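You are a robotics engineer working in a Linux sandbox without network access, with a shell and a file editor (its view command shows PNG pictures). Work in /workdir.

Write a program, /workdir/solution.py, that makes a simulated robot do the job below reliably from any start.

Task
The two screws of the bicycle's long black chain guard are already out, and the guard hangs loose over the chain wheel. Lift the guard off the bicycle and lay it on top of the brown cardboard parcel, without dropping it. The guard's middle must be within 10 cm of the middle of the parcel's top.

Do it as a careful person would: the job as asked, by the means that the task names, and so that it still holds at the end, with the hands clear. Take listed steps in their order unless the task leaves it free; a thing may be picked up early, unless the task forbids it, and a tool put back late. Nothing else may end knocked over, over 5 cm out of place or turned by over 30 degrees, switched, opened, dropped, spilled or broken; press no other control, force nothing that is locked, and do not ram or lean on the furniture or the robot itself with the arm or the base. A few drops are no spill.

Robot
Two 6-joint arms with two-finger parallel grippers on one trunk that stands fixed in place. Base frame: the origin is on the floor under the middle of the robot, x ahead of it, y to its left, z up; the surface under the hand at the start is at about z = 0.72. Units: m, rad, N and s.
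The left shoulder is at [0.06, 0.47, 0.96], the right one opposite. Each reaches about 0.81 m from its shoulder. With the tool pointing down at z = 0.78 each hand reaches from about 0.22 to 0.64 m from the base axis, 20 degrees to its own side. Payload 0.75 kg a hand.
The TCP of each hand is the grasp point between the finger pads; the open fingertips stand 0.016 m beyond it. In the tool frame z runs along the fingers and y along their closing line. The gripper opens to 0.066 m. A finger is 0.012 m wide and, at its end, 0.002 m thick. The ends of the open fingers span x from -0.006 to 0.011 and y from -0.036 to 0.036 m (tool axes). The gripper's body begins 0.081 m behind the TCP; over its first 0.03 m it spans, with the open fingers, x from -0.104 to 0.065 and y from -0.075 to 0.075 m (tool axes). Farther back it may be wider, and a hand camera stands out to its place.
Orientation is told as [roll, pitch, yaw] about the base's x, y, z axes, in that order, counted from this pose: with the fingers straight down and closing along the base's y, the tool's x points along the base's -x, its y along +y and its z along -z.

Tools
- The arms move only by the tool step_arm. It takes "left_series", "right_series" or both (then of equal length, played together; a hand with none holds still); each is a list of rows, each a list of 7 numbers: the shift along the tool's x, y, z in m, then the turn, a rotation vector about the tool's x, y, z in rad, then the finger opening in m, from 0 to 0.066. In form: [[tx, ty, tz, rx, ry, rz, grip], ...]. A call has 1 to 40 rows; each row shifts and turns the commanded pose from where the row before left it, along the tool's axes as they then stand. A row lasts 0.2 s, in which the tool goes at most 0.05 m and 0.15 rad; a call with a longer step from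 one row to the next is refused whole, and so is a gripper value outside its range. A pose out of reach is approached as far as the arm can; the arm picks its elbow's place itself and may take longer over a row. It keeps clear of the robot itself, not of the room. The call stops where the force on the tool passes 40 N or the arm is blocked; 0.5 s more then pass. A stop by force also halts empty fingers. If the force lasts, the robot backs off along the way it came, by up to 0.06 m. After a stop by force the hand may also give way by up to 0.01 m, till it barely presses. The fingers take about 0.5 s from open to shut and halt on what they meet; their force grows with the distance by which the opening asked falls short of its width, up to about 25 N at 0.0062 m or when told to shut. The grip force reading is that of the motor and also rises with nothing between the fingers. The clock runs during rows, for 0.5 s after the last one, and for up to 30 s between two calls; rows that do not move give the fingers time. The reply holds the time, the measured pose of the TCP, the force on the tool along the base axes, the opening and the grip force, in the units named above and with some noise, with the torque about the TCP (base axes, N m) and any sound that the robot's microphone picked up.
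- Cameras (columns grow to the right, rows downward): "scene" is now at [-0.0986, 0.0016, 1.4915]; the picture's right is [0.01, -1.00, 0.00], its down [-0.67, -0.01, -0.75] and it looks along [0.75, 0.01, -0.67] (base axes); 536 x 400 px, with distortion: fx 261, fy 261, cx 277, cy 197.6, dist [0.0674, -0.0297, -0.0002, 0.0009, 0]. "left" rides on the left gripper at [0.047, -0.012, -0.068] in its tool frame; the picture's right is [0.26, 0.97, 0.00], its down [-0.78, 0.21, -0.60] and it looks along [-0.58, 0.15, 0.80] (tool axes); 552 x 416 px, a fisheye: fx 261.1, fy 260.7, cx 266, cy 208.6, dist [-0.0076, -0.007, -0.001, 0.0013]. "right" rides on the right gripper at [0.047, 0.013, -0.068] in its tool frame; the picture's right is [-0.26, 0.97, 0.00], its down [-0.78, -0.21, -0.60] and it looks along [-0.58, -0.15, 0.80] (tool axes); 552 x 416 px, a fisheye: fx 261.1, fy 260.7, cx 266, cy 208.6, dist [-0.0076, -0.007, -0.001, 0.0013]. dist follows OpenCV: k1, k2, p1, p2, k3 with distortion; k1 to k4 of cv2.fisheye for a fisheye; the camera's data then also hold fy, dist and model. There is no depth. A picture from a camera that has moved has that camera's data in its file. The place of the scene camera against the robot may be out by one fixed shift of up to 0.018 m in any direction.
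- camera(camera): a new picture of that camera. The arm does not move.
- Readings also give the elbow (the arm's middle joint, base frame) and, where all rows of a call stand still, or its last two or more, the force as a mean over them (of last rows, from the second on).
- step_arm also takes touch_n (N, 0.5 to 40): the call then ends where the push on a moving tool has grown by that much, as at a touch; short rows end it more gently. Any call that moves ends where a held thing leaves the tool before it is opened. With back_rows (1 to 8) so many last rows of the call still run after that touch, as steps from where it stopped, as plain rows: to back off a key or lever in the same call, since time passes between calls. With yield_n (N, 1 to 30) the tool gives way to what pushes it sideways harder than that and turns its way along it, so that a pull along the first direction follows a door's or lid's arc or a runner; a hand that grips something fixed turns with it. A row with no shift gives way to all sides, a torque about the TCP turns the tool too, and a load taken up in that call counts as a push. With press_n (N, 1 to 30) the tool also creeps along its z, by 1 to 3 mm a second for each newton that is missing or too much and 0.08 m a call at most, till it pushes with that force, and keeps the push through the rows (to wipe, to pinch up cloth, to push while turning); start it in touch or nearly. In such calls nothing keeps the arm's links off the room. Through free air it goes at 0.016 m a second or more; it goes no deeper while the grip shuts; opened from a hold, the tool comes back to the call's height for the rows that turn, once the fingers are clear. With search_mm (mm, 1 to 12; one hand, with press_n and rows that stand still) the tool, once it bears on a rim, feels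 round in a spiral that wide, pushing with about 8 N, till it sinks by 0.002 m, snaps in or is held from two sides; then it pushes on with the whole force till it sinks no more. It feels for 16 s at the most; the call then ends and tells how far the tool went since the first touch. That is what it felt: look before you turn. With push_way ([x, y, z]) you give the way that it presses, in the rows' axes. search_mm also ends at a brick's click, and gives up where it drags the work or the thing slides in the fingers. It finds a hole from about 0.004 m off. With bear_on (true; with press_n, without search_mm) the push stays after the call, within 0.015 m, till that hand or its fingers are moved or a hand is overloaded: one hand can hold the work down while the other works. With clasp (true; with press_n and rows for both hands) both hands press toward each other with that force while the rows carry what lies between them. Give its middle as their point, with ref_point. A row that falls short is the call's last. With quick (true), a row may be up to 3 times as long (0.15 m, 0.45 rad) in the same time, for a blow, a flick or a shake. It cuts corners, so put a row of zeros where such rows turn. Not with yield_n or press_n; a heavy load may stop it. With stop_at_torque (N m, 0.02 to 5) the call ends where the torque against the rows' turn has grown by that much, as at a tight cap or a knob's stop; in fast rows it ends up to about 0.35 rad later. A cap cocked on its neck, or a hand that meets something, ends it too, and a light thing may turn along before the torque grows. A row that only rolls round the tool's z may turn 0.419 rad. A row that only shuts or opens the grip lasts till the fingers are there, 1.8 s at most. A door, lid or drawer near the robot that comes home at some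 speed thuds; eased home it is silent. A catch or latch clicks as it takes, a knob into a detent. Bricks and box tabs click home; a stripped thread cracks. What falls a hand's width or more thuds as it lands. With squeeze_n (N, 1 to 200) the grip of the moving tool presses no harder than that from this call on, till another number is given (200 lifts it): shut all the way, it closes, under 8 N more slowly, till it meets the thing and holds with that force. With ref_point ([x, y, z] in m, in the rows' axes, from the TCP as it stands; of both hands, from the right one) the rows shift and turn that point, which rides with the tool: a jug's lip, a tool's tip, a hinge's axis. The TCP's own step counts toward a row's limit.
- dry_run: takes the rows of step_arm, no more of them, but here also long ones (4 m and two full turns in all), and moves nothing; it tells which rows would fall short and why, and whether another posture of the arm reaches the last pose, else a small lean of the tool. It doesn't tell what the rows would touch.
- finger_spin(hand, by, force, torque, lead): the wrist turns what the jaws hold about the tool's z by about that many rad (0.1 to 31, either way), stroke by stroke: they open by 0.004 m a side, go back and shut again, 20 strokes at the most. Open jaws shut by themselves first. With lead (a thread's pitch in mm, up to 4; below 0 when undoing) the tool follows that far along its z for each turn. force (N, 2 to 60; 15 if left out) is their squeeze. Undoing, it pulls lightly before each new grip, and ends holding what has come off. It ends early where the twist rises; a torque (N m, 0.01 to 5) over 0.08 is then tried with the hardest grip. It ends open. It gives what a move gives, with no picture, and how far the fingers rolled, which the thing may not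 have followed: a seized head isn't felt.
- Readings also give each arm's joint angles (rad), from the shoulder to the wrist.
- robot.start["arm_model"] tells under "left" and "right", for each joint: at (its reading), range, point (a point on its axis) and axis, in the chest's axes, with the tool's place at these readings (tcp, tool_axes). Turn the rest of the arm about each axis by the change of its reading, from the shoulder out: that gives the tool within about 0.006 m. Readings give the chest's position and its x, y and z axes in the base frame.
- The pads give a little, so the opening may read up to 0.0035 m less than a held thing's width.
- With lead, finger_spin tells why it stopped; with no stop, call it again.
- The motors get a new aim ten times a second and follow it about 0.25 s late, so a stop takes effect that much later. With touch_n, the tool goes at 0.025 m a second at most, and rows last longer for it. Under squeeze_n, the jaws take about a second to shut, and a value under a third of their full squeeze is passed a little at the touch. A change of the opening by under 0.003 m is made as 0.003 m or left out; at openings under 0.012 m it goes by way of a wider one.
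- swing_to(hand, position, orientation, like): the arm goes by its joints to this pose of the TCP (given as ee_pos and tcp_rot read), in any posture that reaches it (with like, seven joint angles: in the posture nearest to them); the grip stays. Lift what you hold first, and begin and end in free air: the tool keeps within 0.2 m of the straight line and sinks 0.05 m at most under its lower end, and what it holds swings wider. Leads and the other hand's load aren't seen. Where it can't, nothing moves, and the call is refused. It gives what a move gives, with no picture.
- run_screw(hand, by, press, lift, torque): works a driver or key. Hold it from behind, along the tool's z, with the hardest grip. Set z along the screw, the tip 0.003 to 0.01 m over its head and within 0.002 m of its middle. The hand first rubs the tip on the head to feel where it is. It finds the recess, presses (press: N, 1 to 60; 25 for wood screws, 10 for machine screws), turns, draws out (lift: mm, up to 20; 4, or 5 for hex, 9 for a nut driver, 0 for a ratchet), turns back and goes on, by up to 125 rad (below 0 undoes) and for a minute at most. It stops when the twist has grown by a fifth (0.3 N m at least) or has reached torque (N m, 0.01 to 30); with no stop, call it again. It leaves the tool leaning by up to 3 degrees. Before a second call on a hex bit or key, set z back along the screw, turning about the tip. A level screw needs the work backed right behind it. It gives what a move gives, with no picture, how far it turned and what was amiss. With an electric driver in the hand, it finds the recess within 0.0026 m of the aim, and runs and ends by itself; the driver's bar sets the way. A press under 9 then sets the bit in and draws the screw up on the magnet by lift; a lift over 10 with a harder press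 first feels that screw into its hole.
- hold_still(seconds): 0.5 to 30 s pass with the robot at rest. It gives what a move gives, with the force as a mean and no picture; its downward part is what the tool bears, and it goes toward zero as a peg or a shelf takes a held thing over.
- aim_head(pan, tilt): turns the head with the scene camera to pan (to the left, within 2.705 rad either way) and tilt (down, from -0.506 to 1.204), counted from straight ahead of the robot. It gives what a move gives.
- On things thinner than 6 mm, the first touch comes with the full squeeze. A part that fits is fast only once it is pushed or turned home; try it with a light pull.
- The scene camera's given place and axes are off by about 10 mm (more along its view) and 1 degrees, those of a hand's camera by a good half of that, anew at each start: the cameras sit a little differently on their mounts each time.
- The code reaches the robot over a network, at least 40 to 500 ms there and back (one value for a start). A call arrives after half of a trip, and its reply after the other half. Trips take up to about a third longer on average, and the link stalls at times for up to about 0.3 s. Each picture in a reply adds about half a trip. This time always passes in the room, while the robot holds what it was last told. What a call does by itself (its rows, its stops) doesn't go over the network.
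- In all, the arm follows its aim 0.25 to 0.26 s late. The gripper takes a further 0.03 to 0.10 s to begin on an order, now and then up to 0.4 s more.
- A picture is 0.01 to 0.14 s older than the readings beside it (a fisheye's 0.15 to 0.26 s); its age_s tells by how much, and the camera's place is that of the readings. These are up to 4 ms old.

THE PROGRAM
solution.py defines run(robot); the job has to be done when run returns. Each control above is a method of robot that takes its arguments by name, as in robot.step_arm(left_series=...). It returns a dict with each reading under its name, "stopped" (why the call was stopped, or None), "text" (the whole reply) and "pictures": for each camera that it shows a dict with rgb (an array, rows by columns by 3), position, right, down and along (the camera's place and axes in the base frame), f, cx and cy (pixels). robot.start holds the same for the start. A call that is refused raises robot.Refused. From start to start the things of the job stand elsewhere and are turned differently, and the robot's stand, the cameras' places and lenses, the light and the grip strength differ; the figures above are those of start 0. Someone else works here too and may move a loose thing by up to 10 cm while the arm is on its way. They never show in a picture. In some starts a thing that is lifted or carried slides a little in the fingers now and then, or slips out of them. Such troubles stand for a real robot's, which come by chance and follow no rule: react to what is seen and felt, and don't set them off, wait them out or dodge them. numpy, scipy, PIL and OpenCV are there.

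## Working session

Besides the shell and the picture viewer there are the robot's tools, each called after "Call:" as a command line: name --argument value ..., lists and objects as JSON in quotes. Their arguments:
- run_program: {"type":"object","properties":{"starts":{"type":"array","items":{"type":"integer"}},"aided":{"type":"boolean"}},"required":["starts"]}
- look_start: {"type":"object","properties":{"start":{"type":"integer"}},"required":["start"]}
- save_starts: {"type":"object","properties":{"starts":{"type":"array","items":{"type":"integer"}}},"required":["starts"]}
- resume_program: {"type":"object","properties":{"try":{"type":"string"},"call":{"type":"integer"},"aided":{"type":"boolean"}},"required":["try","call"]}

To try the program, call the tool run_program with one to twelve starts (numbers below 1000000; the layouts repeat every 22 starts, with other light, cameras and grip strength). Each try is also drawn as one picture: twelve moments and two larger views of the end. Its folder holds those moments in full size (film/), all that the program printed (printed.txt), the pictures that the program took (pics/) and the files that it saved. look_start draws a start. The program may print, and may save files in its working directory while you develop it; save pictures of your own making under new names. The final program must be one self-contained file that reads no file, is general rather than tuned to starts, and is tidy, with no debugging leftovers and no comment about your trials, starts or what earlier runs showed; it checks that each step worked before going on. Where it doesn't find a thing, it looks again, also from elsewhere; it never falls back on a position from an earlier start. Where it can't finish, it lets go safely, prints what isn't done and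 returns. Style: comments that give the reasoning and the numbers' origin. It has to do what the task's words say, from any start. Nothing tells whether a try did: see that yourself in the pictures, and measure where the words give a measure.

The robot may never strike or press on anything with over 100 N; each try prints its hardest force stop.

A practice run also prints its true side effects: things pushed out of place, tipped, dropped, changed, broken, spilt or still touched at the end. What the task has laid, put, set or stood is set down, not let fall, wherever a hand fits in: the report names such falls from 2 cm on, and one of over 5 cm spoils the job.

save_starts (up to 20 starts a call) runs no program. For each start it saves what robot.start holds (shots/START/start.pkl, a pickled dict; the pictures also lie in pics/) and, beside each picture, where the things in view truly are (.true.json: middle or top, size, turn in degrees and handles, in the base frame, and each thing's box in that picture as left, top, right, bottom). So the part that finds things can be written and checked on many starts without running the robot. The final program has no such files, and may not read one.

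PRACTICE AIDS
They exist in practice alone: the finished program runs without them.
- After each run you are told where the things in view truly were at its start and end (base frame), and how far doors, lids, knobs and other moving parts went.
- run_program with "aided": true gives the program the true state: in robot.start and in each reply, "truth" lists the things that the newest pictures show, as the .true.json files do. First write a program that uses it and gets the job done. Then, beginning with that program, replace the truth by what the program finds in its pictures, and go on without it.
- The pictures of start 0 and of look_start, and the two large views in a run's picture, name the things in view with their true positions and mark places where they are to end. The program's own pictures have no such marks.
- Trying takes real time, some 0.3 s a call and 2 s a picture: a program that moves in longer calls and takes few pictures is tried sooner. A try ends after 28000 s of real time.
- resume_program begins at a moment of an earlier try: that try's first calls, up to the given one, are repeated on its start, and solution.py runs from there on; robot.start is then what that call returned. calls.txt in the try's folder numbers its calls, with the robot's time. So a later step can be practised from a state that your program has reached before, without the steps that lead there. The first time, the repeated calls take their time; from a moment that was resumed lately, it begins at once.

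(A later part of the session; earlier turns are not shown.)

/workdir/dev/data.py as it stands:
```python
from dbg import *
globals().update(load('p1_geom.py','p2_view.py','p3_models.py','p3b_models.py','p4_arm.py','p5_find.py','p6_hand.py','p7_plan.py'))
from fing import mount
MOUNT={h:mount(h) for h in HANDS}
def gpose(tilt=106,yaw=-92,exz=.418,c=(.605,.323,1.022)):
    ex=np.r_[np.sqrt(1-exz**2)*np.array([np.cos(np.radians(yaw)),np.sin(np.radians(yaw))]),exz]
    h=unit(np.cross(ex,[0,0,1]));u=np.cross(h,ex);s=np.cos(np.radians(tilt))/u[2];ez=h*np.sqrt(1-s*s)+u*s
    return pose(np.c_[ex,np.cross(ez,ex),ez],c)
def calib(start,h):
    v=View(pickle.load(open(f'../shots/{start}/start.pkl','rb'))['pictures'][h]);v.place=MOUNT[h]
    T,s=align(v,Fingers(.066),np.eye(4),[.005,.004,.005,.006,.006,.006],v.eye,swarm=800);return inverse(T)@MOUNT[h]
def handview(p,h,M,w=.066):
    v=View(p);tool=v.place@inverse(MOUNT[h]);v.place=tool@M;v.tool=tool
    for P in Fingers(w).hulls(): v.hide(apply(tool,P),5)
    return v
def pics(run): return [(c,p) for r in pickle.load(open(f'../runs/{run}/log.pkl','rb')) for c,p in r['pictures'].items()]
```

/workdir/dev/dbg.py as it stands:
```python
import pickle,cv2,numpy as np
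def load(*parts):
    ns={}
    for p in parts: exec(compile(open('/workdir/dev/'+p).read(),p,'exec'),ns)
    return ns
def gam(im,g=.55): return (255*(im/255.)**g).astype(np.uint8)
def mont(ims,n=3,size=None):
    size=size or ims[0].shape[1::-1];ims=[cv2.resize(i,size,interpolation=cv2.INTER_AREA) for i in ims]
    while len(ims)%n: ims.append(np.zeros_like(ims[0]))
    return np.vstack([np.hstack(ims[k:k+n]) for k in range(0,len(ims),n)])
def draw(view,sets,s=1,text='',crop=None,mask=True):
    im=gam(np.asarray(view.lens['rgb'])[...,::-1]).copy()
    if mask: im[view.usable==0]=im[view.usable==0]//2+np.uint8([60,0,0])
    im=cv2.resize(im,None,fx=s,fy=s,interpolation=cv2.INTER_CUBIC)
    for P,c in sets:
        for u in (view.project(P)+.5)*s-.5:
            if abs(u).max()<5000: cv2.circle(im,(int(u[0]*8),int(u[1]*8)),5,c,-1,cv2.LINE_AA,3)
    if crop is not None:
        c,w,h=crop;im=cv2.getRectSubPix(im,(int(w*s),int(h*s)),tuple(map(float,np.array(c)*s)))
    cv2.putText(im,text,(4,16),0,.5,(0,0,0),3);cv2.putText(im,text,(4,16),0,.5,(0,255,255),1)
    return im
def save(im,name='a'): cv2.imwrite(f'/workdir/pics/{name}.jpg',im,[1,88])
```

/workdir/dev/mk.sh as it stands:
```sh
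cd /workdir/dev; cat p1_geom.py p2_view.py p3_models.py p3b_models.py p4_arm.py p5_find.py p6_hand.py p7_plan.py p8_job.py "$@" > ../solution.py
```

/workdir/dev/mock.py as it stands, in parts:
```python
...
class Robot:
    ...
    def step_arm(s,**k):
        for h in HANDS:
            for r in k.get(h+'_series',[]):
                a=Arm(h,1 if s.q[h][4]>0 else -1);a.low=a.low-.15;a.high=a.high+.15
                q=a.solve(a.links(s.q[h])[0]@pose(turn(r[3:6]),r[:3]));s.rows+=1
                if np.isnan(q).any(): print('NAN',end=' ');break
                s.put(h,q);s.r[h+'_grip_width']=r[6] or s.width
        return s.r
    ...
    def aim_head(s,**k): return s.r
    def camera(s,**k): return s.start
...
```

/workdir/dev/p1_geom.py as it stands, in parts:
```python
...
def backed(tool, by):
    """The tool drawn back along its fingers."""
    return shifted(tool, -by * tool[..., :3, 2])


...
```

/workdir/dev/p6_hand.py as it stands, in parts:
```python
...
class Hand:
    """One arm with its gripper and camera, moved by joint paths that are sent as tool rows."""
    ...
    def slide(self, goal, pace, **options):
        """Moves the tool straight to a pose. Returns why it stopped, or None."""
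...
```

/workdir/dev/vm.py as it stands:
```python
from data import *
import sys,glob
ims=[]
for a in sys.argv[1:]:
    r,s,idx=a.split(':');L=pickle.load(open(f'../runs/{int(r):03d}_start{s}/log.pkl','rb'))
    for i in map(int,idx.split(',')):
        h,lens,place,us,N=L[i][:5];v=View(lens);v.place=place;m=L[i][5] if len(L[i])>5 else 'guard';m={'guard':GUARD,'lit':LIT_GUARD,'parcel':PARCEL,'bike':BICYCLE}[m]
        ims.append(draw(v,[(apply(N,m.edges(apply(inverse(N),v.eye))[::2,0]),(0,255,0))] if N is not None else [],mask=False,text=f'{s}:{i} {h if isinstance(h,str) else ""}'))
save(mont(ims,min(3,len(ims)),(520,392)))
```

Call:
run_program --starts '[2,31,45,39,54]'

```text
start 2: the program ran to its end; ended at 96 s after 41 calls; force stops 0; side effects: none; picture: runs/022_start2/film.png
truly, at the start (base frame, m): chain guard middle [0.555, 0.273, 1.022], turned -92.0 degrees; parcel middle [0.486, -0.033, 0.795], turned 112.0 degrees; rear guard bracket middle [0.549, 0.387, 1.11], turned to 0.0 degrees (shut 0.0, open 0.0); front wheel middle [0.572, -0.471, 1.063], turned to -0.6 degrees (shut 0.0, open 360.0); rear sprocket middle [0.565, 0.647, 1.112], turned to -2.3 degrees (shut 0.0, open 360.0); right pedal middle [0.462, 0.282, 0.942], turned to 0.0 degrees (shut 0.0, open 360.0); rear wheel middle [0.612, 0.647, 1.112], turned to 0.0 degrees (shut 0.0, open 360.0); rear brake stirrup middle [0.609, 0.292, 1.053], slid to -0.0 (shut 0.0, open 0.004); front brake stirrup middle [0.589, -0.298, 1.407], slid to -0.0 (shut 0.0, open 0.004); flat screwdriver middle [0.356, -0.524, 0.731], turned -30.0 degrees; bicycle middle [0.612, 0.374, 1.34], turned -90.0 degrees; bicycle stand middle [0.611, 0.63, 0.887], turned to -0.0 degrees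 (shut 0.0, open 72.0)
truly, at the end (base frame, m): chain guard middle [0.495, -0.025, 0.866], turned 87.0 degrees; parcel middle [0.486, -0.033, 0.795], turned 112.0 degrees; rear guard bracket middle [0.549, 0.387, 1.11], turned to -0.0 degrees (shut 0.0, open 0.0); front wheel middle [0.572, -0.471, 1.062], turned to -0.6 degrees (shut 0.0, open 360.0); rear sprocket middle [0.565, 0.647, 1.112], turned to -22.7 degrees (shut 0.0, open 360.0); rear wheel middle [0.612, 0.647, 1.112], turned to 0.0 degrees (shut 0.0, open 360.0); right pedal middle [0.462, 0.263, 0.923], turned to 0.0 degrees (shut 0.0, open 360.0); rear brake stirrup middle [0.609, 0.292, 1.053], slid to -0.0 (shut 0.0, open 0.004); front brake stirrup middle [0.589, -0.298, 1.406], slid to -0.0 (shut 0.0, open 0.004); flat screwdriver middle [0.356, -0.524, 0.731], turned -30.0 degrees; bicycle middle [0.612, 0.374, 1.34], turned -90.0 degrees; bicycle stand middle [0.611, 0.63, 0.887], turned to -0.0 degrees (shut 0.0, open 72.0)
truly, parts that move: rear guard bracket turns from 0 (shut) to 0 (open) degrees: 0 at the start, 0 to 0 on the way, -0 at the end; front wheel turns from 0 (shut) to 360 (open) degrees: -0.6 at the start, -0.6 to -0.6 on the way, -0.6 at the end; rear sprocket turns from 0 (shut) to 360 (open) degrees: -2.3 at the start, -22.7 to -2.3 on the way, -22.7 at the end; right pedal turns from 0 (shut) to 360 (open) degrees: 0 at the start, 0 to 0 on the way, 0 at the end; rear wheel turns from 0 (shut) to 360 (open) degrees: 0 at the start, 0 to 0 on the way, 0 at the end; rear brake stirrup slides from 0 (shut) to 4 (open) mm: -0 at the start, -0 to -0 on the way, -0 at the end; front brake stirrup slides from 0 (shut) to 4 (open) mm: -0 at the start, -0 to -0 on the way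, -0 at the end; bicycle stand turns from 0 (shut) to 72 (open) degrees: -0 at the start, -0 to -0 on the way, -0 at the end
[0] survey [ 561  287 1016] [488 -18]
pick left 1 41 [1.6 2.6]
[1] see 0.88 28,108,102
[2] see 0.78 41,94,27
[3] see 0.83 42,65,14
variant (6, 12, 16)
 [  7  -1 -12] [0 1 1] w30
 [-4  1  2] [ 0  0 -1] w29
 [-2  0  2] [ 0  0 -1] w29
[4] hold 0.88 44,55,1 z7,-100,-6
place c2.6 at[ 0 20 -3] roll30 yaw-24
[5] hold 0.71 44,49,1 z12,-99,-3
[6] parcel 0.93 [ 0.49  -0.029  0.87 ] tilt0
place c1.1 at[ 0  0 -1] roll35 yaw-24
 [1 1 2] [ 0 -1  0] w29
[7] survey [492 -27 869] [492 -28]
The guard lies on the parcel.

start 31: the program ran to its end; ended at 127 s after 69 calls; force stops 1, the hardest at 40 N; side effects: chain guard is still touched; picture: runs/022_start31/film.png
truly, at the start (base frame, m): chain guard middle [0.705, 0.223, 1.022], turned -92.0 degrees; parcel middle [0.556, -0.077, 0.795], turned -148.0 degrees; stand catch middle [0.68, 0.631, 1.092], turned to -0.0 degrees (shut 0.0, open 90.0); rear guard bracket middle [0.699, 0.337, 1.11], turned to 0.0 degrees (shut 0.0, open 0.0); front wheel middle [0.722, -0.521, 1.063], turned to -0.6 degrees (shut 0.0, open 360.0); rear sprocket middle [0.715, 0.597, 1.112], turned to -2.3 degrees (shut 0.0, open 360.0); right pedal middle [0.612, 0.232, 0.942], turned to 0.0 degrees (shut 0.0, open 360.0)
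truly, at the end (base frame, m): chain guard middle [0.712, 0.227, 1.023], turned -96.0 degrees; parcel middle [0.556, -0.077, 0.795], turned -148.0 degrees; rear brake stirrup middle [0.761, 0.242, 1.053], slid to -0.0 (shut 0.0, open 0.004); pedal crank middle [0.75, 0.097, 1.058], turned to -29.9 degrees (shut 0.0, open 360.0); right pedal middle [0.613, 0.159, 0.892], turned to 0.0 degrees (shut 0.0, open 360.0); left pedal middle [0.913, 0.035, 1.224], turned to 0.0 degrees (shut 0.0, open 360.0); long brake rod middle [0.741, -0.085, 1.269], slid to -0.0 (shut -0.001, open 0.005); bicycle middle [0.765, 0.324, 1.34], turned -90.0 degrees; rear sprocket middle [0.716, 0.597, 1.113], turned to -71.8 degrees (shut 0.0, open 360.0); rear wheel middle [0.763, 0.597, 1.113], turned to 0.0 degrees (shut 0.0, open 360.0); pliers handle middle [0.837, 0.336, 0.729], turned to -0.0 degrees (shut -13.0, open 22.0); combination pliers middle [0.865, 0.344, 0.728], turned -90.0 degrees; stand catch middle [0.682, 0.631, 1.093], turned to -0.0 degrees (shut 0.0, open 90.0); bicycle stand middle [0.762, 0.58, 0.887], turned to -0.0 degrees (shut 0.0, open 72.0); brown rag middle [0.724, 0.464, 0.735], its own corners [[0.773, 0.485, 0.721], [0.755, 0.565, 0.72], [0.701, 0.48, 0.721], [0.784, 0.413, 0.722]], 25% lying open; front wheel middle [0.723, -0.521, 1.063], turned to -0.6 degrees (shut 0.0, open 360.0)
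truly, parts that move: stand catch turns from 0 (shut) to 90 (open) degrees: -0 at the start, -0 to -0 on the way, -0 at the end; rear guard bracket turns from 0 (shut) to 0 (open) degrees: 0 at the start, 0 to 0 on the way, -0 at the end; front wheel turns from 0 (shut) to 360 (open) degrees: -0.6 at the start, -0.6 to -0.6 on the way, -0.6 at the end; rear sprocket turns from 0 (shut) to 360 (open) degrees: -2.3 at the start, -71.8 to -2.3 on the way, -71.8 at the end; right pedal turns from 0 (shut) to 360 (open) degrees: 0 at the start, 0 to 0 on the way, 0 at the end; rear brake stirrup slides from 0 (shut) to 4 (open) mm: -0 at the start, -0 to -0 on the way, -0 at the end; pedal crank turns from 0 (shut) to 360 (open) degrees: -1 at the start, -29.9 to -1 on the way, -29.9 at the end; long brake rod slides from -1 (shut) to 5 (open) mm: -0 at the start, -0 to -0 on the way, -0 at the end
[0] survey [ 703  224 1023] [558 -82]
pick left 1 43 [2.  2.9]
[1] see 0.86 30,110,109
[2] see 0.86 29,109,103
[3] see 0.78 34,91,27
[4] see 0.75 41,67,15
variant (3, 8, 12)
 out of reach[  6  -5 -21] [ -1 -18  13] w40
 out of reach[ 14  -4 -20] [ -1 -14  11] w39
 out of reach[ 22  -3 -17] [ -1 -10   9] w39
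Setback: the guard did not come free
[5] survey [ 714  220 1016] [564 -86]
pick left 1 44 [2.3 3. ]
[6] see 0.83 24,98,102
[7] see 0.76 31,91,26
[8] see 0.77 37,65,15
variant (3, 8, 12)
 out of reach[  7  -4 -23] [  0 -18  14] w40
 out of reach[ 15  -3 -21] [ -1 -13  11] w39
 out of reach[ 22  -2 -19] [ -1 -10   9] w39
Setback: the guard did not come free
[9] survey [ 711  223 1013] [560 -82]
pick left 1 44 [2.1 2.9]
[10] see 0.84 18,106,99
[11] see 0.86 31,89,27
[12] see 0.81 38,66,16
variant (3, 8, 12)
 out of reach[  8  -6 -22] [ -1 -18  13] w40
 out of reach[ 16  -4 -19] [ -1 -13  11] w39
 [ 6  2 -3] [ 0 -1  0] w29
 stopped in row 4 (left hand): the force on the tool passed i[ 11   4 -20] [ 1 -1  0] w29
Setback: the guard did not come free

start 45: the program ran to its end; ended at 115 s after 52 calls; force stops 2, the hardest at 40 N; side effects: chain guard was dropped, not set down; picture: runs/022_start45/film.png
truly, at the start (base frame, m): chain guard middle [0.555, 0.073, 1.022], turned -92.0 degrees; parcel middle [0.374, -0.302, 0.795], turned 119.0 degrees; stand catch middle [0.53, 0.481, 1.092], turned to -0.0 degrees (shut 0.0, open 90.0); rear sprocket middle [0.565, 0.447, 1.112], turned to -2.3 degrees (shut 0.0, open 360.0); rear wheel middle [0.612, 0.447, 1.112], turned to 0.0 degrees (shut 0.0, open 360.0); front wheel middle [0.572, -0.671, 1.063], turned to -0.6 degrees (shut 0.0, open 360.0); rear guard bracket middle [0.549, 0.187, 1.11], turned to 0.0 degrees (shut 0.0, open 0.0); front brake stirrup middle [0.589, -0.498, 1.407], slid to -0.0 (shut 0.0, open 0.004); long brake rod middle [0.589, -0.235, 1.269], slid to -0.0 (shut -0.001, open 0.005); upper bell crank middle [0.59, -0.375, 1.423], turned to -0.0 degrees (shut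 -3.0, open 15.0); bicycle stand middle [0.611, 0.43, 0.887], turned to -0.0 degrees (shut 0.0, open 72.0)
truly, at the end (base frame, m): chain guard middle [0.211, 0.092, 0.735], turned 45.0 degrees; parcel middle [0.374, -0.302, 0.795], turned 119.0 degrees; stand catch middle [0.53, 0.481, 1.092], turned to -0.0 degrees (shut 0.0, open 90.0); rear sprocket middle [0.565, 0.447, 1.113], turned to -81.0 degrees (shut 0.0, open 360.0); rear wheel middle [0.612, 0.447, 1.112], turned to 0.0 degrees (shut 0.0, open 360.0); front wheel middle [0.572, -0.671, 1.062], turned to -0.6 degrees (shut 0.0, open 360.0); front brake stirrup middle [0.589, -0.498, 1.406], slid to -0.0 (shut 0.0, open 0.004); rear guard bracket middle [0.55, 0.187, 1.11], turned to -0.0 degrees (shut 0.0, open 0.0); long brake rod middle [0.589, -0.235, 1.269], slid to -0.0 (shut -0.001, open 0.005); upper bell crank middle [0.59, -0.375, 1.423], turned to -0.0 degrees (shut -3.0, open 15.0); front guard bracket middle [0.558, -0.15, 1.087], turned to 0.0 degrees (shut 0.0, open 0.0); bicycle stand middle [0.611, 0.43, 0.887], turned to -0.0 degrees (shut 0.0, open 72.0)
truly, parts that move: stand catch turns from 0 (shut) to 90 (open) degrees: -0 at the start, -0 to -0 on the way, -0 at the end; rear sprocket turns from 0 (shut) to 360 (open) degrees: -2.3 at the start, -81 to -2.3 on the way, -81 at the end; rear wheel turns from 0 (shut) to 360 (open) degrees: 0 at the start, 0 to 0 on the way, 0 at the end; front wheel turns from 0 (shut) to 360 (open) degrees: -0.6 at the start, -0.6 to -0.6 on the way, -0.6 at the end; rear guard bracket turns from 0 (shut) to 0 (open) degrees: 0 at the start, 0 to 0 on the way, -0 at the end; front brake stirrup slides from 0 (shut) to 4 (open) mm: -0 at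 the start, -0 to -0 on the way, -0 at the end; long brake rod slides from -1 (shut) to 5 (open) mm: -0 at the start, -0 to -0 on the way, -0 at the end; upper bell crank turns from -3 (shut) to 15 (open) degrees: -0 at the start, -0 to -0 on the way, -0 at the end
[0] survey [ 541   83 1019] [ 366 -299]
pick left 1 43 [3.4 5.3 6.3 7.7]
[1] see 0.88 16,108,121
[2] see 0.84 28,112,103
[3] see 0.79 35,94,26
[4] see 0.76 40,66,14
variant (0, 6, 12)
 stopped in row 17 (left hand): the force on the tool passed [  1  -3 -17] [ 0 -7  7] w32
 [  6   1 -12] [0 0 1] w29
 [  0  -1 -11] [1 1 0] w29
 [-2  0 -3] [ 0  0 -1] w29
[5] hold 0.84 44,55,2 z22,-98,-1
meet 1.9 1 1 3 [[0.59, -0.12, 0.8], [0.03, 0.99, 0.12], [-0.8, -0.05, 0.59], [0.34, -0.03, 1.33]]
[6] hold 0.82 44,55,2 z23,-97,-1
[7] see 0.88 48,-97,82
[8] see 0.72 40,-51,17
Setback: the arm stopped: stopped in row 9 (left hand): the force on the tool passed its limit at 40 N (the readings are from after the stop); the commanded pose is now the measured one
[9] hold 0.51 31,-3,16 z-11,99,-6
[10] hold 0.42 32,-6,15 z-46,89,-0
Setback: the guard is no longer in the hand
[11] survey [932 169 689] [ 383 -321]
Setback: no hand can get at the guard

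start 39: the program ran to its end; ended at 149 s after 63 calls; force stops 0; side effects: none; picture: runs/022_start39/film.png
truly, at the start (base frame, m): chain guard middle [0.655, 0.173, 1.022], turned -92.0 degrees; parcel middle [0.558, -0.226, 0.795], turned 41.0 degrees; stand catch middle [0.63, 0.581, 1.092], turned to -0.0 degrees (shut 0.0, open 90.0); rear sprocket middle [0.665, 0.547, 1.112], turned to -2.3 degrees (shut 0.0, open 360.0); front wheel middle [0.672, -0.571, 1.063], turned to -0.6 degrees (shut 0.0, open 360.0); rear guard bracket middle [0.649, 0.287, 1.11], turned to 0.0 degrees (shut 0.0, open 0.0); rear wheel middle [0.712, 0.547, 1.112], turned to 0.0 degrees (shut 0.0, open 360.0); right pedal middle [0.562, 0.182, 0.942], turned to 0.0 degrees (shut 0.0, open 360.0)
truly, at the end (base frame, m): chain guard middle [0.537, -0.223, 0.885], turned 88.0 degrees; parcel middle [0.558, -0.226, 0.795], turned 41.0 degrees; front wheel middle [0.672, -0.571, 1.062], turned to -0.6 degrees (shut 0.0, open 360.0); rear guard bracket middle [0.649, 0.287, 1.11], turned to -0.0 degrees (shut 0.0, open 0.0); rear wheel middle [0.712, 0.547, 1.112], turned to 0.0 degrees (shut 0.0, open 360.0)
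truly, parts that move: stand catch turns from 0 (shut) to 90 (open) degrees: -0 at the start, -0 to -0 on the way, -0 at the end; rear sprocket turns from 0 (shut) to 360 (open) degrees: -2.3 at the start, -63.1 to -2.3 on the way, -63.1 at the end; front wheel turns from 0 (shut) to 360 (open) degrees: -0.6 at the start, -0.6 to -0.6 on the way, -0.6 at the end; rear guard bracket turns from 0 (shut) to 0 (open) degrees: 0 at the start, 0 to 0 on the way, -0 at the end; rear wheel turns from 0 (shut) to 360 (open) degrees: 0 at the start, 0 to 0 on the way, 0 at the end; right pedal turns from 0 (shut) to 360 (open) degrees: 0 at the start, 0 to 0 on the way, 0 at the end; rear brake stirrup slides from 0 (shut) to 4 (open) mm: -0 at the start, -0 to -0 on the way, -0 at the end; pedal crank turns from 0 (shut) to 360 (open) degrees: -1 at the start, -26.3 to -1 on the way, -26.3 at the end
[0] survey [ 649  176 1027] [ 550 -223]
pick left 1 42 [3.5 4.5]
[1] see 0.88 37,118,113
[2] see 0.85 36,112,102
[3] see 0.76 38,93,28
[4] see 0.75 41,67,16
variant (3, 8, 12)
 out of reach[  7  -5 -23] [  0 -18  12] w40
 out of reach[ 15  -4 -22] [ -1 -14  10] w40
 [ 5  4 -6] [1 0 1] w29
 [-1 -3 -5] [0 1 0] w29
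 [-2 -3 -2] [ 0  0 -1] w29
[5] hold 0.73 44,57,0 z12,-99,6
meet 1.8 1 1 4 [[0.71, 0.09, 0.7], [0.04, 0.99, -0.17], [-0.7, 0.15, 0.7], [0.28, -0.21, 1.26]]
[6] hold 0.81 44,57,1 z10,-99,-1
[7] see 0.91 27,-101,98
[8] see 0.89 34,-119,72
[9] see 0.73 29,-51,17
[10] hold 0.72 28,-2,16 z1,100,-3
place c1.8 at[ 0  0 46] roll130 yaw48
[11] hold 0.99 28,-0,15 z0,100,-4
[12] parcel 1.00 [ 0.56  -0.225  0.869] tilt0
place c1.0 at[ 0  0 46] roll130 yaw48
 [ 4  2 10] [ 1 -1  0] w3
[13] survey [ 539 -219  882] [ 559 -217]
The guard lies on the parcel.

start 54: the program ran to its end; ended at 79 s after 34 calls; force stops 1, the hardest at 40 N; side effects: none; picture: runs/022_start54/film.png
truly, at the start (base frame, m): chain guard middle [0.605, 0.323, 1.022], turned -92.0 degrees; parcel middle [0.463, -0.063, 0.795], turned -39.0 degrees; rear guard bracket middle [0.599, 0.437, 1.11], turned to 0.0 degrees (shut 0.0, open 0.0); right pedal middle [0.512, 0.332, 0.942], turned to 0.0 degrees (shut 0.0, open 360.0); front wheel middle [0.622, -0.421, 1.063], turned to -0.6 degrees (shut 0.0, open 360.0); rear sprocket middle [0.615, 0.697, 1.112], turned to -2.3 degrees (shut 0.0, open 360.0); rear brake stirrup middle [0.659, 0.342, 1.053], slid to -0.0 (shut 0.0, open 0.004); rear wheel middle [0.662, 0.697, 1.112], turned to 0.0 degrees (shut 0.0, open 360.0); flat screwdriver middle [0.406, -0.474, 0.731], turned -30.0 degrees
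truly, at the end (base frame, m): chain guard middle [0.438, -0.007, 0.885], turned 16.0 degrees; parcel middle [0.463, -0.063, 0.795], turned -39.0 degrees; rear guard bracket middle [0.599, 0.438, 1.11], turned to -0.0 degrees (shut 0.0, open 0.0); front wheel middle [0.622, -0.421, 1.062], turned to -0.7 degrees (shut 0.0, open 360.0); right pedal middle [0.512, 0.304, 0.916], turned to 0.0 degrees (shut 0.0, open 360.0); spray bottle trigger middle [0.48, -0.733, 0.945], turned to -0.0 degrees (shut 0.0, open 20.0); rear brake stirrup middle [0.659, 0.342, 1.053], slid to -0.0 (shut 0.0, open 0.004); rear wheel middle [0.661, 0.697, 1.112], turned to 0.0 degrees (shut 0.0, open 360.0); flat screwdriver middle [0.406, -0.474, 0.731], turned -30.0 degrees
truly, parts that move: rear guard bracket turns from 0 (shut) to 0 (open) degrees: 0 at the start, 0 to 0 on the way, -0 at the end; right pedal turns from 0 (shut) to 360 (open) degrees: 0 at the start, 0 to 0 on the way, 0 at the end; front wheel turns from 0 (shut) to 360 (open) degrees: -0.6 at the start, -0.7 to -0.6 on the way, -0.7 at the end; rear sprocket turns from 0 (shut) to 360 (open) degrees: -2.3 at the start, -32.1 to -2.3 on the way, -32.1 at the end; rear brake stirrup slides from 0 (shut) to 4 (open) mm: -0 at the start, -0 to -0 on the way, -0 at the end; rear wheel turns from 0 (shut) to 360 (open) degrees: 0 at the start, 0 to 0 on the way, 0 at the end; pedal crank turns from 0 (shut) to 360 (open) degrees: -1 at the start, -13.4 to -1 on the way, -13.4 at the end; long brake rod slides from -1 (shut) to 5 (open) mm: -0 at the start, -0 to -0 on the way, -0 at the end
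[0] survey [ 615  329 1027] [464 -58]
pick left 1 42 [1.8 2.3]
[1] see 0.88 28,109,96
[2] see 0.77 41,98,27
[3] see 0.76 43,68,15
variant (0, 6, 12)
 stopped in row 25 (left hand): the force on the tool passed [ -1  -4 -10] [0 1 1] w29
 [  6  -3 -12] [0 0 1] w29
 [ 0  2 -4] [0 0 0] w29
 [-2  1  0] [0 0 0] w29
[4] hold 0.80 45,56,2 z11,-99,-2
place c2.6 at[ 0  0 -1] roll35 yaw-132
Setback: the arm stopped: stopped in row 33 (left hand): the held thing left the tool; the commanded pose is now the measured one
[5] hold 0.28 45,54,-1 z14,-98,-11
[6] hold 0.24 47,46,-3 z28,-96,1
Setback: the guard is no longer in the hand
[7] survey [441 -35 909] [459 -63]
The guard lies on the parcel.
```

View /workdir/runs/022_start45/film.png

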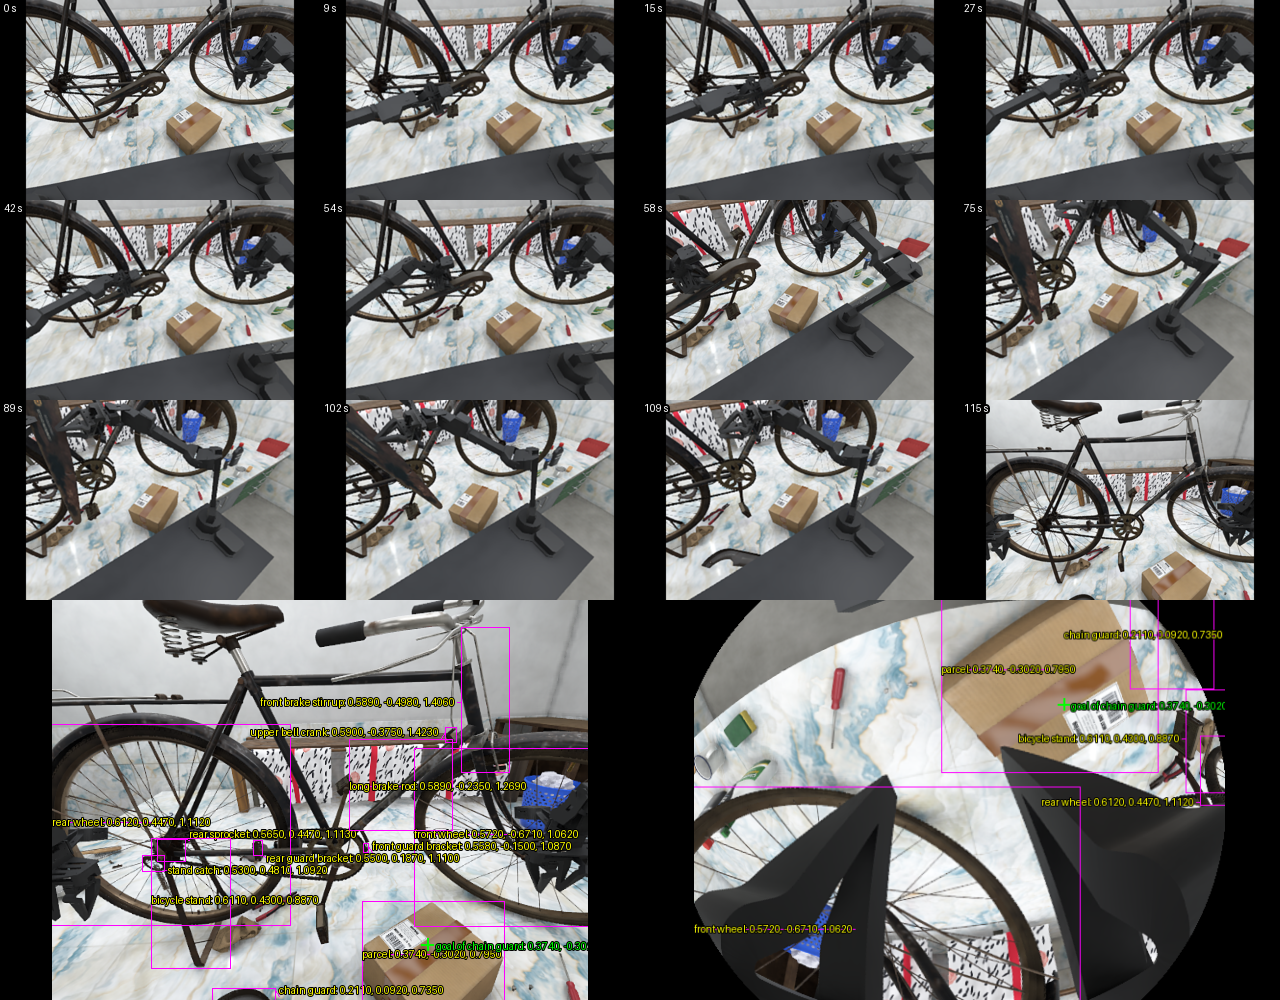

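```bash
cd /workdir; cut -c1-110 runs/022_start45/calls.txt | tail -24; cut -c1-150 runs/022_start54/calls.txt | tail -14; cd dev; python3 vm.py 22:45:7,8,9
```

```text
29 67.0 s step_arm
30 68.1 s hold_still
31 68.3 s camera
32 71.1 s step_arm
33 75.4 s step_arm
34 76.6 s hold_still
35 76.8 s camera
36 82.4 s step_arm
37 83.4 s step_arm
38 84.6 s hold_still
39 84.7 s camera
40 88.7 s step_arm
41 90.8 s step_arm
42 92.4 s step_arm
43 94.9 s step_arm
44 97.8 s step_arm
45 101.9 s step_arm
46 103.0 s hold_still
47 103.2 s camera
48 106.3 s step_arm
49 109.0 s step_arm
50 113.1 s step_arm
51 114.6 s aim_head
52 114.7 s camera
21 48.7 s step_arm
22 51.3 s step_arm
23 52.4 s hold_still
24 52.5 s camera
25 54.7 s aim_head
26 54.9 s camera
27 65.8 s step_arm
28 66.9 s hold_still
29 67.0 s camera
30 70.3 s step_arm
31 73.1 s step_arm
32 77.9 s step_arm
33 79.1 s aim_head
34 79.2 s camera
```

View /workdir/pics/a.jpg

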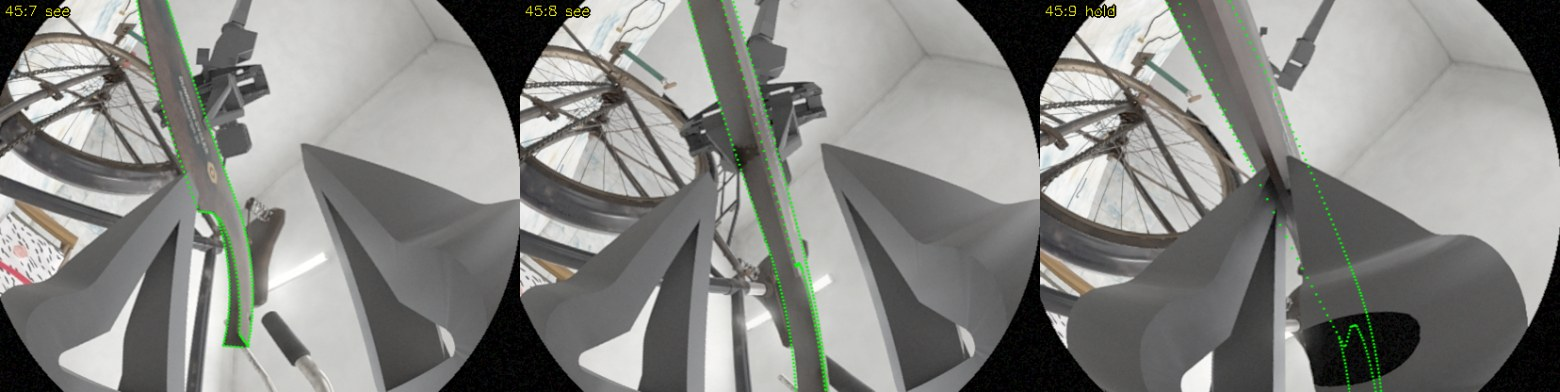

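```bash
cd /workdir/dev; cat > ../solution.py <<'EOF'
import numpy as np
def show(r,t):
    print(t,r['stopped'] and r['stopped'][:50],np.round(r['left_ee_pos'],3),np.round(r['left_contact_force']),np.round(r['right_contact_force']),r['left_grip_width'],r['right_grip_width'],np.round(r['left_joint angles'],2))
def run(robot):
    show(robot.start,'s')
    robot.aim_head(pan=0.1,tilt=0.35);robot.camera(camera='scene');robot.camera(camera='left')
    for i in range(5):
        show(robot.step_arm(left_series=[[0,0,-.007,0,0,0,.058]]*2),i)
        if i in(1,4): robot.camera(camera='scene');robot.camera(camera='left')
EOF
```

```text
(no output)
```

Call:
resume_program --try "022_start45" --call 44

```text
start 45: the program ran to its end; ended at 106 s after 12 calls; force stops 2, the hardest at 40 N; side effects: chain guard is still touched; picture: runs/023_start45/film.png
truly, at the start (base frame, m): chain guard middle [0.555, 0.073, 1.022], turned -92.0 degrees; parcel middle [0.374, -0.302, 0.795], turned 119.0 degrees; stand catch middle [0.53, 0.481, 1.092], turned to -0.0 degrees (shut 0.0, open 90.0); rear sprocket middle [0.565, 0.447, 1.112], turned to -2.3 degrees (shut 0.0, open 360.0); rear wheel middle [0.612, 0.447, 1.112], turned to 0.0 degrees (shut 0.0, open 360.0); front wheel middle [0.572, -0.671, 1.063], turned to -0.6 degrees (shut 0.0, open 360.0); rear guard bracket middle [0.549, 0.187, 1.11], turned to 0.0 degrees (shut 0.0, open 0.0); front brake stirrup middle [0.589, -0.498, 1.407], slid to -0.0 (shut 0.0, open 0.004); long brake rod middle [0.589, -0.235, 1.269], slid to -0.0 (shut -0.001, open 0.005); upper bell crank middle [0.59, -0.375, 1.423], turned to -0.0 degrees (shut -3.0, open 15.0); bicycle stand middle [0.611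, 0.43, 0.887], turned to -0.0 degrees (shut 0.0, open 72.0)
truly, at the end (base frame, m): chain guard middle [0.344, -0.014, 1.318], turned 45.0 degrees; parcel middle [0.374, -0.302, 0.795], turned 119.0 degrees; bicycle middle [0.612, 0.174, 1.34], turned -90.0 degrees; rear guard bracket middle [0.549, 0.187, 1.11], turned to -0.0 degrees (shut 0.0, open 0.0); long brake rod middle [0.589, -0.235, 1.269], slid to -0.0 (shut -0.001, open 0.005); lower bell crank middle [0.588, -0.116, 1.101], turned to -0.0 degrees (shut -1.0, open 5.0); front guard bracket middle [0.558, -0.15, 1.087], turned to 0.0 degrees (shut 0.0, open 0.0); front brake lever middle [0.496, -0.221, 1.609], turned to -0.0 degrees (shut 0.0, open 14.0); pedal crank middle [0.599, -0.053, 1.058], turned to -13.1 degrees (shut 0.0, open 360.0); rear brake stirrup middle [0.609, 0.092, 1.053], slid to -0.0 (shut 0.0, open 0.004); carrier clamp middle [0.612, 0.46, 1.533], turned to -0.0 degrees (shut 0.0, open 42.0); rear sprocket middle [0.565, 0.447, 1.112], turned to -31.5 degrees (shut 0.0, open 360.0); stand catch middle [0.53, 0.481, 1.092], turned to -0.0 degrees (shut 0.0, open 90.0); upper bell crank middle [0.59, -0.375, 1.423], turned to -0.0 degrees (shut -3.0, open 15.0); right pedal middle [0.462, 0.054, 0.916], turned to 0.0 degrees (shut 0.0, open 360.0); rear wheel middle [0.612, 0.447, 1.112], turned to 0.0 degrees (shut 0.0, open 360.0)
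truly, parts that move: stand catch turns from 0 (shut) to 90 (open) degrees: -0 at the start, -0 to -0 on the way, -0 at the end; rear sprocket turns from 0 (shut) to 360 (open) degrees: -2.3 at the start, -31.5 to -2.3 on the way, -31.5 at the end; rear wheel turns from 0 (shut) to 360 (open) degrees: 0 at the start, 0 to 0 on the way, 0 at the end; front wheel turns from 0 (shut) to 360 (open) degrees: -0.6 at the start, -0.6 to -0.6 on the way, -0.6 at the end; rear guard bracket turns from 0 (shut) to 0 (open) degrees: 0 at the start, 0 to 0 on the way, -0 at the end; front brake stirrup slides from 0 (shut) to 4 (open) mm: -0 at the start, -0 to -0 on the way, -0 at the end; long brake rod slides from -1 (shut) to 5 (open) mm: -0 at the start, -0 to -0 on the way, -0 at the end; upper bell crank turns from -3 (shut) to 15 (open) degrees: -0 at the start, -0 to -0 on the way, -0 at the end
s None [0.337 0.125 1.366] [ 13. -10.  12.] [1. 1. 1.] 0.0586 0.0027 [ 0.49 -0.13  0.    1.41  1.49  1.05 -0.65]
0 None [0.337 0.139 1.366] [13. -8. 11.] [0. 1. 0.] 0.0586 0.0027 [ 0.45 -0.15  0.    1.44  1.51  1.09 -0.66]
1 None [0.338 0.153 1.365] [13. -7. 11.] [ 0.  2. -0.] 0.0586 0.0027 [ 0.41 -0.17  0.    1.46  1.53  1.13 -0.67]
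2 None [0.336 0.168 1.364] [13. -7. 10.] [1. 1. 0.] 0.0586 0.0027 [ 0.36 -0.19  0.    1.49  1.54  1.17 -0.68]
3 None [0.336 0.182 1.363] [13. -8. 12.] [0. 0. 0.] 0.0586 0.0027 [ 0.32 -0.21  0.    1.51  1.56  1.21 -0.68]
4 None [0.334 0.198 1.362] [13. -6. 10.] [0. 1. 1.] 0.0586 0.0027 [ 0.27 -0.23  0.    1.53  1.57  1.26 -0.68]
```

```bash
cd /workdir/dev; cat > lp.py <<'EOF'
from dbg import *
import sys,glob
F=sorted(glob.glob(f'../runs/{sys.argv[1]}*/{sys.argv[2]}/*.png')+glob.glob(f'../runs/{sys.argv[1]}*/{sys.argv[2]}/*.jpg'));print([f.split('/')[-1] for f in F][-14:])
F=[F[int(i)] for i in sys.argv[3].split(',')]
save(mont([gam(cv2.imread(f),.7) for f in F],min(3,len(F)),(520,390)))
EOF
python3 lp.py 023 pics -6,-5,-2
```

```text
['061_scene.png', '062_left.png', '065_scene.png', '066_left.png', '070_scene.png', '071_left.png']
```

View /workdir/pics/a.jpg

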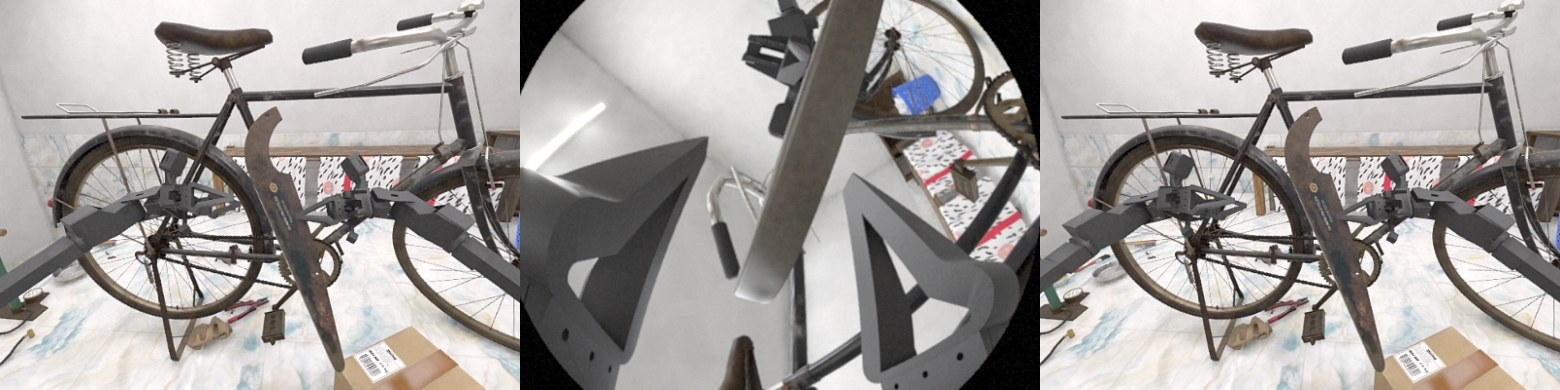

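```bash
cd /workdir/dev; cat > ../solution.py <<'EOF'
import numpy as np
def show(r,t):
    print(t,r['stopped'] and r['stopped'][:50],np.round(r['left_ee_pos'],3),np.round(r['left_contact_force']),np.round(r['right_contact_force']),r['left_grip_width'],r['right_grip_width'],r['right_finger_force'],np.round(r['left_joint angles'],2))
def run(robot):
    show(robot.start,'s')
    robot.aim_head(pan=0.0,tilt=0.35);robot.camera(camera='scene')
    for g in (.034,.044,.058):
        show(robot.step_arm(left_series=[[0,0,0,0,0,0,g]]*3),g);robot.camera(camera='scene')
    for i in range(5):
        show(robot.step_arm(left_series=[[0,0,-.007,0,0,0,.058]]*2),i)
        if i in(1,4): robot.camera(camera='scene')
EOF
```

```text
(no output)
```

Call:
resume_program --try "022_start45" --call 42

```text
start 45: the program ran to its end; ended at 105 s after 15 calls; force stops 1, the hardest at 40 N; side effects: chain guard is still touched; picture: runs/024_start45/film.png
truly, at the start (base frame, m): chain guard middle [0.555, 0.073, 1.022], turned -92.0 degrees; parcel middle [0.374, -0.302, 0.795], turned 119.0 degrees; stand catch middle [0.53, 0.481, 1.092], turned to -0.0 degrees (shut 0.0, open 90.0); rear sprocket middle [0.565, 0.447, 1.112], turned to -2.3 degrees (shut 0.0, open 360.0); rear wheel middle [0.612, 0.447, 1.112], turned to 0.0 degrees (shut 0.0, open 360.0); front wheel middle [0.572, -0.671, 1.063], turned to -0.6 degrees (shut 0.0, open 360.0); rear guard bracket middle [0.549, 0.187, 1.11], turned to 0.0 degrees (shut 0.0, open 0.0); front brake stirrup middle [0.589, -0.498, 1.407], slid to -0.0 (shut 0.0, open 0.004); long brake rod middle [0.589, -0.235, 1.269], slid to -0.0 (shut -0.001, open 0.005); upper bell crank middle [0.59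, -0.375, 1.423], turned to -0.0 degrees (shut -3.0, open 15.0); bicycle stand middle [0.611, 0.43, 0.887], turned to -0.0 degrees (shut 0.0, open 72.0)
truly, at the end (base frame, m): chain guard middle [0.343, -0.019, 1.33], turned -13.0 degrees; parcel middle [0.374, -0.302, 0.795], turned 119.0 degrees; bicycle middle [0.612, 0.174, 1.34], turned -90.0 degrees; long brake rod middle [0.589, -0.235, 1.269], slid to -0.0 (shut -0.001, open 0.005); rear guard bracket middle [0.549, 0.187, 1.11], turned to -0.0 degrees (shut 0.0, open 0.0); front brake lever middle [0.496, -0.221, 1.609], turned to -0.0 degrees (shut 0.0, open 14.0); front guard bracket middle [0.558, -0.15, 1.087], turned to 0.0 degrees (shut 0.0, open 0.0); pedal crank middle [0.599, -0.053, 1.058], turned to -13.1 degrees (shut 0.0, open 360.0); rear brake stirrup middle [0.609, 0.092, 1.053], slid to -0.0 (shut 0.0, open 0.004); upper bell crank middle [0.59, -0.375, 1.423], turned to -0.0 degrees (shut -3.0, open 15.0)
truly, parts that move: stand catch turns from 0 (shut) to 90 (open) degrees: -0 at the start, -0 to -0 on the way, -0 at the end; rear sprocket turns from 0 (shut) to 360 (open) degrees: -2.3 at the start, -31.5 to -2.3 on the way, -31.5 at the end; rear wheel turns from 0 (shut) to 360 (open) degrees: 0 at the start, 0 to 0 on the way, 0 at the end; front wheel turns from 0 (shut) to 360 (open) degrees: -0.6 at the start, -0.6 to -0.6 on the way, -0.6 at the end; rear guard bracket turns from 0 (shut) to 0 (open) degrees: 0 at the start, 0 to 0 on the way, -0 at the end; front brake stirrup slides from 0 (shut) to 4 (open) mm: -0 at the start, -0 to -0 on the way, -0 at the end; long brake rod slides from -1 (shut) to 5 (open) mm: -0 at the start, -0 to -0 on the way, -0 at the end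; upper bell crank turns from -3 (shut) to 15 (open) degrees: -0 at the start, -0 to -0 on the way, -0 at the end
s None [0.361 0.024 1.381] [-2. -1. -7.] [-12.  -7.  -5.] 0.0586 0.0027 28.1 [ 0.72  0.14  0.    1.03  1.27  0.8  -0.48]
0.034 None [0.362 0.025 1.383] [ 4. -4. -2.] [-9. -6. -3.] 0.0338 0.0027 27.9 [ 0.72  0.13  0.    1.03  1.27  0.8  -0.48]
0.044 None [0.362 0.025 1.383] [10. -8.  7.] [-8. -5. -2.] 0.0437 0.0027 28.0 [ 0.72  0.13  0.    1.03  1.27  0.8  -0.49]
0.058 None [0.362 0.026 1.384] [ 5. -4.  1.] [-8. -5. -2.] 0.0578 0.0027 28.0 [ 0.72  0.13  0.    1.03  1.27  0.8  -0.49]
0 None [0.36  0.037 1.385] [ 14. -15.  14.] [-7. -6. -2.] 0.0578 0.0027 27.9 [ 0.7   0.1   0.    1.08  1.3   0.81 -0.52]
1 None [0.357 0.052 1.385] [ 14. -13.  14.] [-6. -4. -2.] 0.0578 0.0027 27.9 [ 0.67  0.05  0.    1.14  1.34  0.83 -0.55]
2 None [0.356 0.067 1.384] [ 14. -12.  14.] [-6. -5. -2.] 0.0578 0.0027 28.2 [ 0.64  0.01  0.    1.19  1.37  0.85 -0.57]
3 None [0.354 0.082 1.383] [ 14. -12.  13.] [-6. -4. -2.] 0.0578 0.0027 28.2 [ 0.61 -0.02  0.    1.24  1.4   0.88 -0.6 ]
4 None [0.353 0.096 1.382] [ 13. -11.  13.] [-7. -4. -1.] 0.0578 0.0027 27.9 [ 0.57 -0.06  0.    1.28  1.42  0.91 -0.62]
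```

```bash
cd /workdir/dev; python3 lp.py 024 pics -6,-5,-4,-3,-2,-1
```

```text
['059_scene.png', '061_scene.png', '063_scene.png', '065_scene.png', '068_scene.png', '072_scene.png']
```

View /workdir/pics/a.jpg

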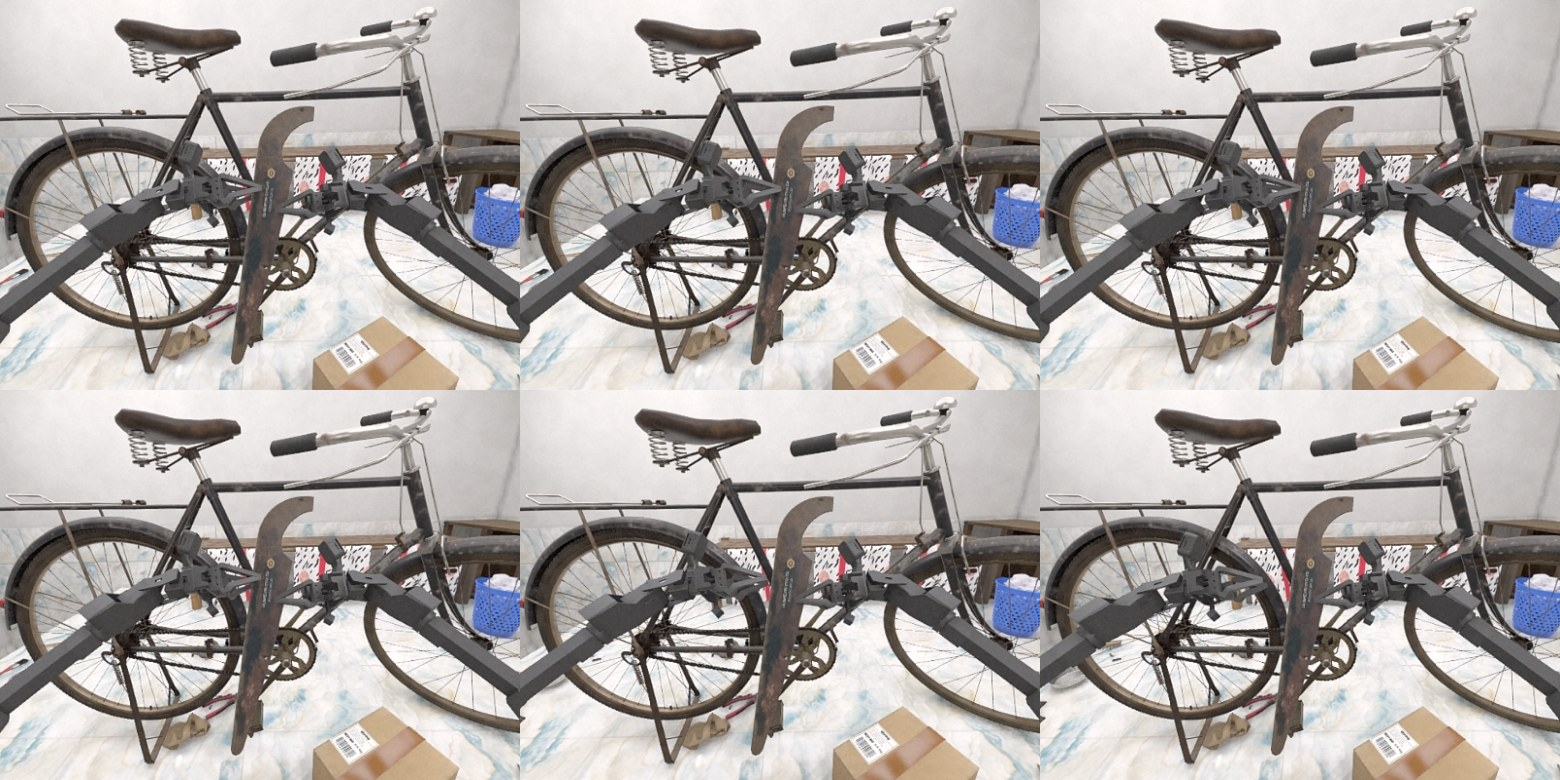

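```bash
cd /workdir/dev; cat > e15.py <<'EOF'
def run(robot):
    for _ in range(3): r=robot.step_arm(right_series=[[0,0,-.005,0,0,0,0]]*8)
    robot.start=dict(r,pictures={'left':robot.camera(camera='left')['pictures']['left']})
    h=Hand(robot,'left');T=h.tool;P=Hand.PLAY
    for fwd in (0,.05):
      for play in (0,1):
        Hand.PLAY=P*play;o=f'{fwd} play{play}: '
        for pace in (.004,.01,.02,.035):
            a=h.slide(backed(T,-fwd),.005);f0=np.linalg.norm(h.reply['left_contact_force']);q=h.q[2]
            b=h.slide(backed(T,.08-fwd),pace);o+=f"{q:.2f} {'S' if a else ''}{f0:.0f}/{b[8:18] if b else ''}{np.linalg.norm(h.reply['left_contact_force']):.0f}; "
        print(o)
EOF
sh mk.sh dbgrun.py e15.py
```

```text
(no output)
```

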